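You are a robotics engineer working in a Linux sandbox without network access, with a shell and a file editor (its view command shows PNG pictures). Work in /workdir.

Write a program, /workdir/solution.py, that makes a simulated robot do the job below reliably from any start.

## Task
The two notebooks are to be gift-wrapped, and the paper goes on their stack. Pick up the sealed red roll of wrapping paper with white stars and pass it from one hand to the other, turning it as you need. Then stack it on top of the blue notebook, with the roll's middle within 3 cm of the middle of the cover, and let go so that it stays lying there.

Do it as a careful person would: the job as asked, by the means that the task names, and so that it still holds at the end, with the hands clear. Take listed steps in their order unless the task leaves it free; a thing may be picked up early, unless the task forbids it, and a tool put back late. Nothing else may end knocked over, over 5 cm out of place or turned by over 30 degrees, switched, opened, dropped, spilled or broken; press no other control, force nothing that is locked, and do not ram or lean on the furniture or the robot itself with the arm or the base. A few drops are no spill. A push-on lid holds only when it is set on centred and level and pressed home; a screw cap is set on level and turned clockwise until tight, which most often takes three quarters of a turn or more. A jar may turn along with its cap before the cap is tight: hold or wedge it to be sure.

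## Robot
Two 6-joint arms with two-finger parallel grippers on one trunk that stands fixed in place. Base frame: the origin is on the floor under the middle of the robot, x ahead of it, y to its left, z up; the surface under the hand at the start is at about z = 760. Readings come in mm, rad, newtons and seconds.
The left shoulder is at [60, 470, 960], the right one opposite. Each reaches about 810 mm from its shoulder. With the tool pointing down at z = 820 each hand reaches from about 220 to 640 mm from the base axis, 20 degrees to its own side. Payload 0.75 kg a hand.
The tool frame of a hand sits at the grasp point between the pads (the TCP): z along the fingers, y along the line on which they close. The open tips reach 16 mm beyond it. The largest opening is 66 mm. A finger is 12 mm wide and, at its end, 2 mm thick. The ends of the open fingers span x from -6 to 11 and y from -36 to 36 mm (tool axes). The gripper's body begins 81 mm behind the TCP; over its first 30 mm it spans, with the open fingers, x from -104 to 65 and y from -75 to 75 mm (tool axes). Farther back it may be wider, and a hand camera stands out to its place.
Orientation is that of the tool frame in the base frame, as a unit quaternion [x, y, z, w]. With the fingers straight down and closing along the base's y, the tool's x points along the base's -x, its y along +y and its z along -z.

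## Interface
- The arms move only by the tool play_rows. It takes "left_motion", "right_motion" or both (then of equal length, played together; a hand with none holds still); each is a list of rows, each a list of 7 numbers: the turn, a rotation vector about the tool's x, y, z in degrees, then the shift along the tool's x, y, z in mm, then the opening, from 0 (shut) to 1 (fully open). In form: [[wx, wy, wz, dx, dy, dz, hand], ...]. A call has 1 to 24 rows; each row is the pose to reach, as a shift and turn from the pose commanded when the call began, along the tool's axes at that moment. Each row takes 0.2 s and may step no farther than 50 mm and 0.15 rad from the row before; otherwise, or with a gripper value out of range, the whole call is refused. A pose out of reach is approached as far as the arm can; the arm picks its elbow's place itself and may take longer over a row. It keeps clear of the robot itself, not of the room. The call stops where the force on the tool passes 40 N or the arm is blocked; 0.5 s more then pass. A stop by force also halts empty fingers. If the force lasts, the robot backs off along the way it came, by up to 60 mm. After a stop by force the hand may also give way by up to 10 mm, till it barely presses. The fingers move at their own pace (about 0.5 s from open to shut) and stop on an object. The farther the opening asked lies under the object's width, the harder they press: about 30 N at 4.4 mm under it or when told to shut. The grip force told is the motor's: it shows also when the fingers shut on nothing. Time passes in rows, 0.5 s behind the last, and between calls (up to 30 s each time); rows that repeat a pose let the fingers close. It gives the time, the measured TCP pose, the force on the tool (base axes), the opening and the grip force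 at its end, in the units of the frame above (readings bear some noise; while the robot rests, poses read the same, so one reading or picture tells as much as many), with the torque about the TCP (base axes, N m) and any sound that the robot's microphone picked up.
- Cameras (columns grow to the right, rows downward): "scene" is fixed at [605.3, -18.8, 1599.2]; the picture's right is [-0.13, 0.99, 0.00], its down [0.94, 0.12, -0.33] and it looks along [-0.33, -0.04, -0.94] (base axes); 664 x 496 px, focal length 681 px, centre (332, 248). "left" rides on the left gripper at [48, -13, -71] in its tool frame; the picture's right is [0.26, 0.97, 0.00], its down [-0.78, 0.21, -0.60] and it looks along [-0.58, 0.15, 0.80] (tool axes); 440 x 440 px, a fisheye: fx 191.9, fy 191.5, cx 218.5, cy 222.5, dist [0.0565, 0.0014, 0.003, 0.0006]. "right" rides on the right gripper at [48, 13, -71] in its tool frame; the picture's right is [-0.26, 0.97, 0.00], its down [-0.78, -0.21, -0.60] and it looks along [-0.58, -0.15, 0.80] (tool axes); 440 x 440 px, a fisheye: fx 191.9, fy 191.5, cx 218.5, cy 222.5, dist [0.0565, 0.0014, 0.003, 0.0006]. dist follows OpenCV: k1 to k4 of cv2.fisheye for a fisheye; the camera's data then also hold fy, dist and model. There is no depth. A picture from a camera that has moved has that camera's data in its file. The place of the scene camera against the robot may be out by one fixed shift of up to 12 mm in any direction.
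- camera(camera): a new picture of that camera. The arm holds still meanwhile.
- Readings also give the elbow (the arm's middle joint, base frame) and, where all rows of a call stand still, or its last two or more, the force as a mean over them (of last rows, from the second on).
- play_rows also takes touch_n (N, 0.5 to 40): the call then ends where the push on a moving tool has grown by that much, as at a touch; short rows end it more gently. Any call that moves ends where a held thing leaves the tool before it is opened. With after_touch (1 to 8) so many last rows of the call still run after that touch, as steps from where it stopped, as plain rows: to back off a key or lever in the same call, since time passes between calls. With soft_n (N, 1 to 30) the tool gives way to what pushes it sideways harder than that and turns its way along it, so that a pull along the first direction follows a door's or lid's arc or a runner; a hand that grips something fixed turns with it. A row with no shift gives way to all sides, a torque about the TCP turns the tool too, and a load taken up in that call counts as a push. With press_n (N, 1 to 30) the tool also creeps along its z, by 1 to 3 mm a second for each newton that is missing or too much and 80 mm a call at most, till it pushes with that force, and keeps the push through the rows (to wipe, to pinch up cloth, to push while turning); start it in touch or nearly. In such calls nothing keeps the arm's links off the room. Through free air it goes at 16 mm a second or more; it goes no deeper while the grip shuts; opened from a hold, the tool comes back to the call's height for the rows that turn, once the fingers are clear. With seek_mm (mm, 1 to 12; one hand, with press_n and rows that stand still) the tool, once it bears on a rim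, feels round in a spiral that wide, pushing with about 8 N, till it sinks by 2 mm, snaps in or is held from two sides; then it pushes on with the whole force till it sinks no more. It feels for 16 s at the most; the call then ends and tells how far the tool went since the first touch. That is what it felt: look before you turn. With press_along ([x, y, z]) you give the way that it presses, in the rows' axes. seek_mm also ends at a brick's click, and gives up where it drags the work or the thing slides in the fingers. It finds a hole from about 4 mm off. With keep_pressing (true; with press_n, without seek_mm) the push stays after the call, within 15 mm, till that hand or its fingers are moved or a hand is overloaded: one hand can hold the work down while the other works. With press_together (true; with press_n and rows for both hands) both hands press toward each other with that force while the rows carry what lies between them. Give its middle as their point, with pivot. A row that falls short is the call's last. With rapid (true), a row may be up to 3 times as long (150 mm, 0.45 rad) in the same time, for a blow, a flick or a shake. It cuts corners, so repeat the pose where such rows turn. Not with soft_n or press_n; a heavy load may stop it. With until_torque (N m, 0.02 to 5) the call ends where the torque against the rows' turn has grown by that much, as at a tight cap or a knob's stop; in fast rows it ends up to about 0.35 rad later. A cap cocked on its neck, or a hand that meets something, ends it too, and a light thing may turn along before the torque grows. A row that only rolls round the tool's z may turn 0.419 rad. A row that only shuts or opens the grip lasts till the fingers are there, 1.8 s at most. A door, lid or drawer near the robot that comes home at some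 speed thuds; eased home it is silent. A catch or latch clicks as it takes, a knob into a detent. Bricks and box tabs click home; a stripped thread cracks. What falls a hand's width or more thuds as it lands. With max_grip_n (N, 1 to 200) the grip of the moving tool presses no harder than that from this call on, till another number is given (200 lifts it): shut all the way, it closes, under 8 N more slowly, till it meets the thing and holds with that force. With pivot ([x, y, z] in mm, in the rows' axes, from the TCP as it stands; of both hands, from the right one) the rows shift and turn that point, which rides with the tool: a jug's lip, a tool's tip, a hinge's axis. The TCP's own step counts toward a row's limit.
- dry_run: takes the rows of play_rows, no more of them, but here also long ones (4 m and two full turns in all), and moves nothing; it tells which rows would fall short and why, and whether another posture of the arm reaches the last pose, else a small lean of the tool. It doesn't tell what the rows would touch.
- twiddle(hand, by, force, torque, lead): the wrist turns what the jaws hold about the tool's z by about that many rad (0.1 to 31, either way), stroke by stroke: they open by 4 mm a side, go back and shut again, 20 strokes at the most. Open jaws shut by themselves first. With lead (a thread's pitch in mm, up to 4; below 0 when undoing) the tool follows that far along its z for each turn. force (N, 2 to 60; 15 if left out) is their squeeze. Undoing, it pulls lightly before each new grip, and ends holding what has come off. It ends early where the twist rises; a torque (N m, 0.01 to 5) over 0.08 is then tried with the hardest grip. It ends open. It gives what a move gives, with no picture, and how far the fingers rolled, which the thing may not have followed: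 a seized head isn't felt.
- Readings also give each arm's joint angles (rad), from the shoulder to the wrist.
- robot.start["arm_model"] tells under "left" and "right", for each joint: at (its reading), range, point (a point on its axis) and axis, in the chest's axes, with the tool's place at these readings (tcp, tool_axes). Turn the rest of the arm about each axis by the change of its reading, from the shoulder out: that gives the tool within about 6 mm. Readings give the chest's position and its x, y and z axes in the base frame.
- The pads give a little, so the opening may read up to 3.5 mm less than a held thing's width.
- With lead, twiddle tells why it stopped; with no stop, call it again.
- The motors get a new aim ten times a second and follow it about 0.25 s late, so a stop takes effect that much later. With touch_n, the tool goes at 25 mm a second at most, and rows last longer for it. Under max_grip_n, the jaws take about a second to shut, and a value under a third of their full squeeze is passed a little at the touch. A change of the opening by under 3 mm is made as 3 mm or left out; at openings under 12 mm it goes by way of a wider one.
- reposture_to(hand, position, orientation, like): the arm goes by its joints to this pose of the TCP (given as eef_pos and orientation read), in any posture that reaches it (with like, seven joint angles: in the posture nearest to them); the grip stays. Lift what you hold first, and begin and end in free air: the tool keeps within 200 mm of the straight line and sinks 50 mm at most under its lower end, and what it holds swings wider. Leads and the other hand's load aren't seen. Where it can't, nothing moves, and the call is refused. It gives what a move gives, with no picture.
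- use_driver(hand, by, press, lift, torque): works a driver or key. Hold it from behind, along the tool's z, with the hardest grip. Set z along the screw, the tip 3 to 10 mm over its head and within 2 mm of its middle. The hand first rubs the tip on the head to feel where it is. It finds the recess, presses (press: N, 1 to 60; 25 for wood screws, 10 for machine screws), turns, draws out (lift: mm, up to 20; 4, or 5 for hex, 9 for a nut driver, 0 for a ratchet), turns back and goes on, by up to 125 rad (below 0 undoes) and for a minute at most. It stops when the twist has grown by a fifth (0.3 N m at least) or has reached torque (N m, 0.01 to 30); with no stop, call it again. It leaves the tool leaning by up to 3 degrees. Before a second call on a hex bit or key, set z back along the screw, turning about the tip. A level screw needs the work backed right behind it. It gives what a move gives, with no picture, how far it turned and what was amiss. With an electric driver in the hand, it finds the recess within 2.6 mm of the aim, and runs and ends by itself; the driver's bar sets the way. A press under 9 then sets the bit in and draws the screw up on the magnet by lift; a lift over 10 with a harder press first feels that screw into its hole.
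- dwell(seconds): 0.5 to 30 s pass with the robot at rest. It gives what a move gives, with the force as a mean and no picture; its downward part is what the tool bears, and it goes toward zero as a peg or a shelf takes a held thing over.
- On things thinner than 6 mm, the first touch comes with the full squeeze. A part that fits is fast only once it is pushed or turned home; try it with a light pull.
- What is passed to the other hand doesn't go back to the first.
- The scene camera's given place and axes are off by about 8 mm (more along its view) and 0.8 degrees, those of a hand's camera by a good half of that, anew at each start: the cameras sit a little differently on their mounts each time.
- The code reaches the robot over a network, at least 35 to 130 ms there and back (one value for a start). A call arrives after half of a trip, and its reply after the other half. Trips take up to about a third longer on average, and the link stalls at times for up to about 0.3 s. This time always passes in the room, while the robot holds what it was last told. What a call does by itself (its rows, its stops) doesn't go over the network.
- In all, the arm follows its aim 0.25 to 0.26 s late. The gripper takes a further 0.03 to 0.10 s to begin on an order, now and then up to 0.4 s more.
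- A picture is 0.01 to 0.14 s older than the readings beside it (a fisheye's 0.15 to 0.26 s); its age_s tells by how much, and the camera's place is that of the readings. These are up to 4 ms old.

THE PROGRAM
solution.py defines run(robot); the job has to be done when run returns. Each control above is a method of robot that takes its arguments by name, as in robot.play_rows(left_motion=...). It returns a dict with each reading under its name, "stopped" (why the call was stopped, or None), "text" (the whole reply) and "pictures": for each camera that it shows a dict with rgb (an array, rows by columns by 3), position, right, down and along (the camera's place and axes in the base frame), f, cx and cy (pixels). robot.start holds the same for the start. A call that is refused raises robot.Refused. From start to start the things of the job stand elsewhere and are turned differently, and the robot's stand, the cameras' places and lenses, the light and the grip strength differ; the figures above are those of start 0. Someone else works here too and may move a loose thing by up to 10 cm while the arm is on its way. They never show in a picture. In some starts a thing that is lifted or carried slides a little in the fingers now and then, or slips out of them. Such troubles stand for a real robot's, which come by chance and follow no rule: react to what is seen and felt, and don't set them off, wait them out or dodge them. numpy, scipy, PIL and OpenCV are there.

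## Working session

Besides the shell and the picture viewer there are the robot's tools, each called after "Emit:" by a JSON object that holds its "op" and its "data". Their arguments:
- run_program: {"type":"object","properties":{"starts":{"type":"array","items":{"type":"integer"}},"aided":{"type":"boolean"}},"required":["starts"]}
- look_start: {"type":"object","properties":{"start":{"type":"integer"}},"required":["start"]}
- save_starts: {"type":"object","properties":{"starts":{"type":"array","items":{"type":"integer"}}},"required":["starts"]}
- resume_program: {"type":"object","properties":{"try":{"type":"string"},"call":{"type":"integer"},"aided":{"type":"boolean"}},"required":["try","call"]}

Start 0 reads:
clock: 0.0
left_eef_pos: [376.9, 180.4, 984.9]
left_orientation: [0.001, 1.0, 0.005, -0.005]
left_wrist_force: [-0.4, 1.1, -1.2]
left_moment: [0.02, -0.06, -0.01]
left_width: 66.1
left_grip_force: 0.1
left_joint angles: [0.74, 0.265, 0.0, 1.47, 0.0, 1.421, 0.738]
left_elbow: [161.0, 378.0, 1233.9]
right_eef_pos: [369.5, -195.1, 967.0]
right_orientation: [-0.001, 1.0, -0.003, -0.004]
right_wrist_force: [0.2, 0.1, 0.2]
right_moment: [-0.02, 0.0, 0.01]
right_width: 66.1
right_grip_force: 0.1
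right_joint angles: [0.726, 0.225, 0.0, 1.59, 0.0, 1.337, 0.724]
right_elbow: [152.9, -386.9, 1238.9]
chest position: [-0.1, 0.1, 960.2]
chest axes: [[1.0, -0.0002, 0.0], [0.0002, 1.0, 0.0], [0.0, 0.0, 1.0]]
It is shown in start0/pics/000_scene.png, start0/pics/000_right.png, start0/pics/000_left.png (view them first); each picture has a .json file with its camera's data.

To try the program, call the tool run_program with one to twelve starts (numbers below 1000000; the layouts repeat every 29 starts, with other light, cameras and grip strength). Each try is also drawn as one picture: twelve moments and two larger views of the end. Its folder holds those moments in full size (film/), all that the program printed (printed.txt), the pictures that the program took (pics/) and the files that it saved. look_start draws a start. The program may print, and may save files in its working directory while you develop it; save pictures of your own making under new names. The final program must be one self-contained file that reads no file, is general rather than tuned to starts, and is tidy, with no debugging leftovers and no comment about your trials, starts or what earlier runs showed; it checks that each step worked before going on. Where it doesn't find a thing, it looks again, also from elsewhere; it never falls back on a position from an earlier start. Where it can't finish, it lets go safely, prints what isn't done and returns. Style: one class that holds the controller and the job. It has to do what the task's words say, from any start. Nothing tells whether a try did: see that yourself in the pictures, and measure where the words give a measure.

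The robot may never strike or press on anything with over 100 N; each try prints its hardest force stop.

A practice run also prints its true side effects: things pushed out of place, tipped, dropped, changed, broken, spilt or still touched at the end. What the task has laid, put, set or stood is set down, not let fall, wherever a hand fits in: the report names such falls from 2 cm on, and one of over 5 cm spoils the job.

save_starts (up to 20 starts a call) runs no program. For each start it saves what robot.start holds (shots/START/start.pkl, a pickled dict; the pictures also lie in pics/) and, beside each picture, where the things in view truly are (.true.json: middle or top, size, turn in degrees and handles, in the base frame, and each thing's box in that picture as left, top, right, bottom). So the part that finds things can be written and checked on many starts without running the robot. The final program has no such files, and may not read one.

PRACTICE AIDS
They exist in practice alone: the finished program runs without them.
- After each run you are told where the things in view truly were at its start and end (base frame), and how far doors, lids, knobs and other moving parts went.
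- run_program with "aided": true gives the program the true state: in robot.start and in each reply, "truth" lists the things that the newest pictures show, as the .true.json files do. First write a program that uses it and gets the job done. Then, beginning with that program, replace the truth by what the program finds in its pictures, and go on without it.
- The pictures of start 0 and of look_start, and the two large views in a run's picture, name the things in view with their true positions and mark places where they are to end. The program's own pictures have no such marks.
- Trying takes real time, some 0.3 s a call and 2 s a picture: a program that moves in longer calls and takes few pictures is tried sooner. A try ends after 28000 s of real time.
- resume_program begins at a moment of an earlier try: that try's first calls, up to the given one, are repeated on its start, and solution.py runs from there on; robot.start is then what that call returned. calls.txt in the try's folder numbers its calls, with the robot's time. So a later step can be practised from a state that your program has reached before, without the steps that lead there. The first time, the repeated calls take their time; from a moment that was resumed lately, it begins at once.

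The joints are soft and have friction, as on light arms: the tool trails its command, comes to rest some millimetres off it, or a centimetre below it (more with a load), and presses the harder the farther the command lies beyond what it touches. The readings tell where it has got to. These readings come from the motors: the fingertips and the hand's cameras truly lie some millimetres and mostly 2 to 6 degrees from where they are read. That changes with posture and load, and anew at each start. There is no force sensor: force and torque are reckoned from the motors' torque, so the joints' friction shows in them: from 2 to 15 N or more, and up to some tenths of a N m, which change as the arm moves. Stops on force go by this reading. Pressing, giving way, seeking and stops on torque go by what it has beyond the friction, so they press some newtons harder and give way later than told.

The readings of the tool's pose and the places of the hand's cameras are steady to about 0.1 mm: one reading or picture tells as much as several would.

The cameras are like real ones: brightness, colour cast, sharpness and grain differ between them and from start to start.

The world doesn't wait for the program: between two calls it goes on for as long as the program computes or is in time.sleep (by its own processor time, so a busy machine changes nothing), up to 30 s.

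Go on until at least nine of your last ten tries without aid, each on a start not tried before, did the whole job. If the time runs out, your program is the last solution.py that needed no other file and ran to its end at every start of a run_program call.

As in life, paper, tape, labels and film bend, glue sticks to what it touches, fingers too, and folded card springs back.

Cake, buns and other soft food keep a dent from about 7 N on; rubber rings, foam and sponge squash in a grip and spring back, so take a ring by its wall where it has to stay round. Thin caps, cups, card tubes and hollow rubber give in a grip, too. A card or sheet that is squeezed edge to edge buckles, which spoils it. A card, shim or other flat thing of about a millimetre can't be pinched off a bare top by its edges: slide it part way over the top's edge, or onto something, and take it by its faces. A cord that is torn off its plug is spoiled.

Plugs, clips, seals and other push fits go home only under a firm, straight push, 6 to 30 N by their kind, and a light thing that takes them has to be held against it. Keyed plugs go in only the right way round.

```bash
cd /workdir; ls -laR . | head -50; cat start0/pics/*.json; nproc; python3 -c "import cv2, scipy, numpy; print(cv2.__version__, scipy.__version__, numpy.__version__)"
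```

```text
.:
total 16
drwxr-xr-x  4 agent agent 4096 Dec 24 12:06 .
drwxr-xr-x 22 root  root  4096 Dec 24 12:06 ..
drwxr-xr-x  2 agent agent 4096 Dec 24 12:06 pics
drwxr-xr-x  3 agent agent 4096 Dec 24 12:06 start0

./pics:
total 8
drwxr-xr-x 2 agent agent 4096 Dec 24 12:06 .
drwxr-xr-x 4 agent agent 4096 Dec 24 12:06 ..

./start0:
total 12
drwxr-xr-x 3 agent agent 4096 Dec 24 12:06 .
drwxr-xr-x 4 agent agent 4096 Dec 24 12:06 ..
drwxr-xr-x 2 agent agent 4096 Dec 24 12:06 pics

./start0/pics:
total 900
drwxr-xr-x 2 agent agent   4096 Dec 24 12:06 .
drwxr-xr-x 3 agent agent   4096 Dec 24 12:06 ..
-rw-r--r-- 1 agent agent    269 Jan  1  1970 000_left.json
-rw-r--r-- 1 agent agent 257600 Jan  1  1970 000_left.png
-rw-r--r-- 1 agent agent    273 Jan  1  1970 000_right.json
-rw-r--r-- 1 agent agent 251308 Jan  1  1970 000_right.png
-rw-r--r-- 1 agent agent    195 Jan  1  1970 000_scene.json
-rw-r--r-- 1 agent agent 386187 Jan  1  1970 000_scene.png
{"position": [330.1, 167.5, 1056.3], "right": [-0.253, 0.9674, 0.0114], "down": [0.7823, 0.1976, 0.5907], "along": [0.5693, 0.1583, -0.8068], "f": 191.9, "cx": 218.5, "cy": 222.5, "fy": 191.5, "dist": [0.0565, 0.0014, 0.003, 0.0006], "model": "fisheye", "age_s": 0.253}{"position": [321.7, -182.5, 1036.4], "right": [0.2552, 0.9668, -0.0084], "down": [0.7803, -0.2008, 0.5923], "along": [0.5709, -0.1577, -0.8057], "f": 191.9, "cx": 218.5, "cy": 222.5, "fy": 191.5, "dist": [0.0565, 0.0014, 0.003, 0.0006], "model": "fisheye", "age_s": 0.241}{"position": [605.3, -18.8, 1599.2], "right": [-0.1282, 0.9917, 0.0], "down": [0.9359, 0.121, -0.3309], "along": [-0.3281, -0.0424, -0.9437], "f": 681.4, "cx": 332.0, "cy": 248.0, "age_s": 0.054}2
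4.12.0 1.16.1 2.3.5
```

View /workdir/start0/pics/000_scene.png

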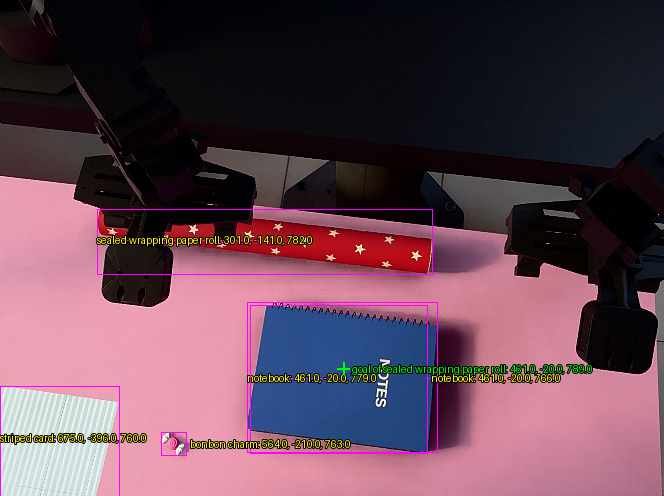

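View /workdir/start0/pics/000_right.png

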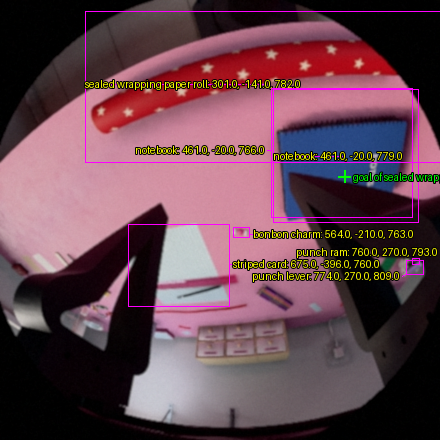

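View /workdir/start0/pics/000_left.png

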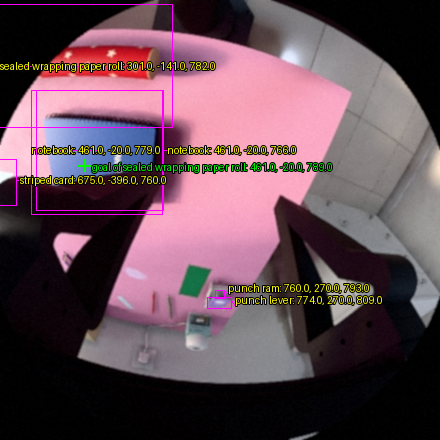

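Emit:
{"op": "save_starts", "data": {"starts": [0,1,2,3,4,5,6,7,8,9,10,11,12,13,14,15,16,17,18,19]}}

```text
shots/0: start.pkl, pics/000_scene.true.json, pics/000_right.true.json, pics/000_left.true.json
shots/1: start.pkl, pics/000_scene.true.json, pics/000_right.true.json, pics/000_left.true.json
shots/2: start.pkl, pics/000_scene.true.json, pics/000_right.true.json, pics/000_left.true.json
shots/3: start.pkl, pics/000_scene.true.json, pics/000_right.true.json, pics/000_left.true.json
shots/4: start.pkl, pics/000_scene.true.json, pics/000_right.true.json, pics/000_left.true.json
shots/5: start.pkl, pics/000_scene.true.json, pics/000_right.true.json, pics/000_left.true.json
shots/6: start.pkl, pics/000_scene.true.json, pics/000_right.true.json, pics/000_left.true.json
shots/7: start.pkl, pics/000_scene.true.json, pics/000_right.true.json, pics/000_left.true.json
shots/8: start.pkl, pics/000_scene.true.json, pics/000_right.true.json, pics/000_left.true.json
shots/9: start.pkl, pics/000_scene.true.json, pics/000_right.true.json, pics/000_left.true.json
shots/10: start.pkl, pics/000_scene.true.json, pics/000_right.true.json, pics/000_left.true.json
shots/11: start.pkl, pics/000_scene.true.json, pics/000_right.true.json, pics/000_left.true.json
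shots/12: start.pkl, pics/000_scene.true.json, pics/000_right.true.json, pics/000_left.true.json
shots/13: start.pkl, pics/000_scene.true.json, pics/000_right.true.json, pics/000_left.true.json
shots/14: start.pkl, pics/000_scene.true.json, pics/000_right.true.json, pics/000_left.true.json
shots/15: start.pkl, pics/000_scene.true.json, pics/000_right.true.json, pics/000_left.true.json
shots/16: start.pkl, pics/000_scene.true.json, pics/000_right.true.json, pics/000_left.true.json
shots/17: start.pkl, pics/000_scene.true.json, pics/000_right.true.json, pics/000_left.true.json
shots/18: start.pkl, pics/000_scene.true.json, pics/000_right.true.json, pics/000_left.true.json
shots/19: start.pkl, pics/000_scene.true.json, pics/000_right.true.json, pics/000_left.true.json
```

```bash
cd /workdir; cat shots/0/pics/000_scene.true.json; echo; cat shots/0/pics/000_right.true.json; echo; python3 -c "
import pickle
d=pickle.load(open('shots/0/start.pkl','rb'))
for k,v in d.items():
    if k=='pictures':
        for c,p in v.items(): print(c,{a:(b if a!='rgb' else b.shape) for a,b in p.items()})
    else: print(k,':',v)
"
python3 -c "
from PIL import Image
for b in range(0,20,6):
    W=Image.new('RGB',(664*3,496*2))
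    for i in range(6):
        if b+i<20: W.paste(Image.open(f'shots/{b+i}/pics/000_scene.png'),((i%3)*664,(i//3)*496))
    W.save(f'pics/m{b}.png')
"
```

```text
{"time_s": 0.0, "things": [{"name": "sealed wrapping paper roll", "centre": [301.0, -141.0, 782.0], "size": [420.0, 44.0, 44.0], "yaw": -90.0, "tilt": 0, "foot_top_z": [760.0, 804.0], "box": [97, 209, 432, 274]}, {"name": "notebook", "centre": [461.0, -20.0, 779.0], "size": [155.0, 210.0, 13.0], "yaw": 0.0, "tilt": 0, "foot_top_z": [773.0, 786.0], "box": [247, 302, 437, 452]}, {"name": "notebook", "centre": [461.0, -20.0, 766.0], "size": [155.0, 210.0, 13.0], "yaw": 0.0, "tilt": 0, "foot_top_z": [760.0, 773.0], "box": [250, 305, 427, 453]}, {"name": "bonbon charm", "centre": [564.0, -210.0, 763.0], "size": [30.0, 16.0, 6.0], "yaw": -117.0, "tilt": 0, "foot_top_z": [760.0, 766.0], "box": [161, 432, 186, 455]}, {"name": "striped card", "centre": [675.0, -396.0, 760.0], "corners": [[820.0, -504.0, 760.0], [822.0, -289.0, 760.0], [525.0, -286.0, 760.0], [523.0, -500.0, 760.0]], "top_z": 760.0, "own_corners": [[525.0, -286.0, 760.0], [523.0, -500.0, 760.0], [820.0, -504.0, 760.0], [822.0, -289.0, 760.0]], "lies_open": 1.0, "box": [0, 386, 119, 496]}, {"name": "punch ram", "centre": [760.0, 270.0, 793.0], "moves": "slides", "axis": [0.0, 0.0, -1.0], "now": -0.0, "shut_open": [0.0, 10.0]}, {"name": "punch lever", "centre": [774.0, 270.0, 809.0], "moves": "turns", "axis": [0.0, -1.0, 0.0], "pivot": [812.0, 270.0, 797.0], "now": -0.0, "shut_open": [0.0, 12.0]}]}
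{"time_s": 0.0, "things": [{"name": "sealed wrapping paper roll", "centre": [301.0, -141.0, 782.0], "size": [420.0, 44.0, 44.0], "yaw": -90.0, "tilt": 0, "foot_top_z": [760.0, 804.0], "box": [85, 11, 446, 162]}, {"name": "notebook", "centre": [461.0, -20.0, 779.0], "size": [155.0, 210.0, 13.0], "yaw": 0.0, "tilt": 0, "foot_top_z": [773.0, 786.0], "box": [273, 89, 418, 222]}, {"name": "notebook", "centre": [461.0, -20.0, 766.0], "size": [155.0, 210.0, 13.0], "yaw": 0.0, "tilt": 0, "foot_top_z": [760.0, 773.0], "box": [271, 88, 412, 217]}, {"name": "bonbon charm", "centre": [564.0, -210.0, 763.0], "size": [30.0, 16.0, 6.0], "yaw": -117.0, "tilt": 0, "foot_top_z": [760.0, 766.0], "box": [233, 227, 249, 237]}, {"name": "striped card", "centre": [675.0, -396.0, 760.0], "corners": [[820.0, -504.0, 760.0], [822.0, -289.0, 760.0], [525.0, -286.0, 760.0], [523.0, -500.0, 760.0]], "top_z": 760.0, "own_corners": [[525.0, -286.0, 760.0], [523.0, -500.0, 760.0], [820.0, -504.0, 760.0], [822.0, -289.0, 760.0]], "lies_open": 1.0, "box": [128, 224, 229, 306]}, {"name": "punch ram", "centre": [760.0, 270.0, 793.0], "moves": "slides", "axis": [0.0, 0.0, -1.0], "now": -0.0, "shut_open": [0.0, 10.0], "box": [412, 258, 419, 264]}, {"name": "punch lever", "centre": [774.0, 270.0, 809.0], "moves": "turns", "axis": [0.0, -1.0, 0.0], "pivot": [812.0, 270.0, 797.0], "now": -0.0, "shut_open": [0.0, 12.0], "box": [406, 260, 423, 274]}]}
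stopped : None
text : clock: 0.0
left_eef_pos: [376.9, 180.4, 984.9]
left_orientation: [0.001, 1.0, 0.005, -0.005]
left_wrist_force: [-0.4, 1.1, -1.2]
left_moment: [0.02, -0.06, -0.01]
left_width: 66.1
left_grip_force: 0.1
left_joint angles: [0.74, 0.265, 0.0, 1.47, 0.0, 1.421, 0.738]
left_elbow: [161.0, 378.0, 1233.9]
right_eef_pos: [369.5, -195.1, 967.0]
right_orientation: [-0.001, 1.0, -0.003, -0.004]
right_wrist_force: [0.2, 0.1, 0.2]
right_moment: [-0.02, 0.0, 0.01]
right_width: 66.1
right_grip_force: 0.1
right_joint angles: [0.726, 0.225, 0.0, 1.59, 0.0, 1.337, 0.724]
right_elbow: [152.9, -386.9, 1238.9]
chest position: [-0.1, 0.1, 960.2]
chest axes: [[1.0, -0.0002, 0.0], [0.0002, 1.0, 0.0], [0.0, 0.0, 1.0]]
clock : 0.0
left_eef_pos : [376.9, 180.4, 984.9]
left_orientation : [0.001, 1.0, 0.005, -0.005]
left_wrist_force : [-0.4, 1.1, -1.2]
left_moment : [0.02, -0.06, -0.01]
left_width : 66.1
left_grip_force : 0.1
left_joint angles : [0.74, 0.265, 0.0, 1.47, 0.0, 1.421, 0.738]
left_elbow : [161.0, 378.0, 1233.9]
right_eef_pos : [369.5, -195.1, 967.0]
right_orientation : [-0.001, 1.0, -0.003, -0.004]
right_wrist_force : [0.2, 0.1, 0.2]
right_moment : [-0.02, 0.0, 0.01]
right_width : 66.1
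right_grip_force : 0.1
right_joint angles : [0.726, 0.225, 0.0, 1.59, 0.0, 1.337, 0.724]
right_elbow : [152.9, -386.9, 1238.9]
chest position : [-0.1, 0.1, 960.2]
chest axes : [[1.0, -0.0002, 0.0], [0.0002, 1.0, 0.0], [0.0, 0.0, 1.0]]
scene {'position': array([ 605.3,  -18.8, 1599.2]), 'right': array([-0.1282,  0.9917,  0.    ]), 'down': array([ 0.9359,  0.121 , -0.3309]), 'along': array([-0.3281, -0.0424, -0.9437]), 'f': 681.4, 'cx': 332.0, 'cy': 248.0, 'age_s': 0.054, 'rgb': (496, 664, 3)}
right {'position': array([ 321.7, -182.5, 1036.4]), 'right': array([ 0.2552,  0.9668, -0.0084]), 'down': array([ 0.7803, -0.2008,  0.5923]), 'along': array([ 0.5709, -0.1577, -0.8057]), 'f': 191.9, 'cx': 218.5, 'cy': 222.5, 'fy': 191.5, 'dist': array([0.0565, 0.0014, 0.003 , 0.0006]), 'model': 'fisheye', 'age_s': 0.241, 'rgb': (440, 440, 3)}
left {'position': array([ 330.1,  167.5, 1056.3]), 'right': array([-0.253 ,  0.9674,  0.0114]), 'down': array([0.7823, 0.1976, 0.5907]), 'along': array([ 0.5693,  0.1583, -0.8068]), 'f': 191.9, 'cx': 218.5, 'cy': 222.5, 'fy': 191.5, 'dist': array([0.0565, 0.0014, 0.003 , 0.0006]), 'model': 'fisheye', 'age_s': 0.253, 'rgb': (440, 440, 3)}
arm_model : {'left': {'at': [0.74037, 0.26546, 0.0, 1.46974, 0.0, 1.4207, 0.73758], 'range': [[-3.05433, 3.05433], [-1.81514, 1.22173], [0.0, 0.0], [0.03491, 3.10669], [-3.05433, 3.05433], [-1.8326, 2.19911], [-3.05433, 3.05433]], 'point': [[60.0, 470.0, -48.0], [60.0, 470.0, 0.0], [60.0, 470.0, 0.0], [160.5, 378.1, 273.9], [306.2, 245.0, 241.1], [379.0, 178.5, 224.8], [377.9, 179.5, 120.0]], 'axis': [[0.0, 0.0, -1.0], [0.6746, 0.7382, 0.0], [0.0, 0.0, 0.0], [0.6746, 0.7382, 0.0], [-0.7283, 0.6655, 0.1637], [0.6746, 0.7382, 0.0], [0.0106, -0.0097, 0.9999]], 'slides': [False, False, False, False, False, False, False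], 'tcp': [377.0, 180.4, 25.0], 'tool_axes': [[-1.0, 0.002, 0.0098], [0.0021, 1.0, 0.0097], [-0.0098, 0.0097, -0.9999]]}, 'right': {'at': [0.72641, 0.2248, 0.0, 1.58982, 0.00052, 1.3371, 0.72379], 'range': [[-3.05433, 3.05433], [-1.81514, 1.22173], [0.0, 0.0], [0.03491, 3.10669], [-3.05433, 3.05433], [-1.8326, 2.19911], [-3.05433, 3.05433]], 'point': [[60.0, -470.0, -48.1], [60.0, -470.0, 0.0], [60.0, -470.0, 0.0], [153.4, -387.0, 279.2], [298.5, -258.1, 230.9], [371.0, -193.7, 206.7], [370.2, -194.3, 102.0]], 'axis': [[0.0, 0.0, 1.0], [-0.6642, 0.7476, 0.0], [0.0, 0.0, 0.0], [-0.6642, 0.7476, 0.0], [0.7254, 0.6445, -0.2415], [-0.6641, 0.7476, 0.0005], [-0.008, -0.0065, -0.9999]], 'slides': [False, False, False, False, False, False, False], 'tcp': [369.5, -194.9, 7.0], 'tool_axes': [[-1.0, -0.0017, 0.0072], [-0.0017, 1.0, -0.0065], [-0.0072, -0.0065, -1.0]]}}
```

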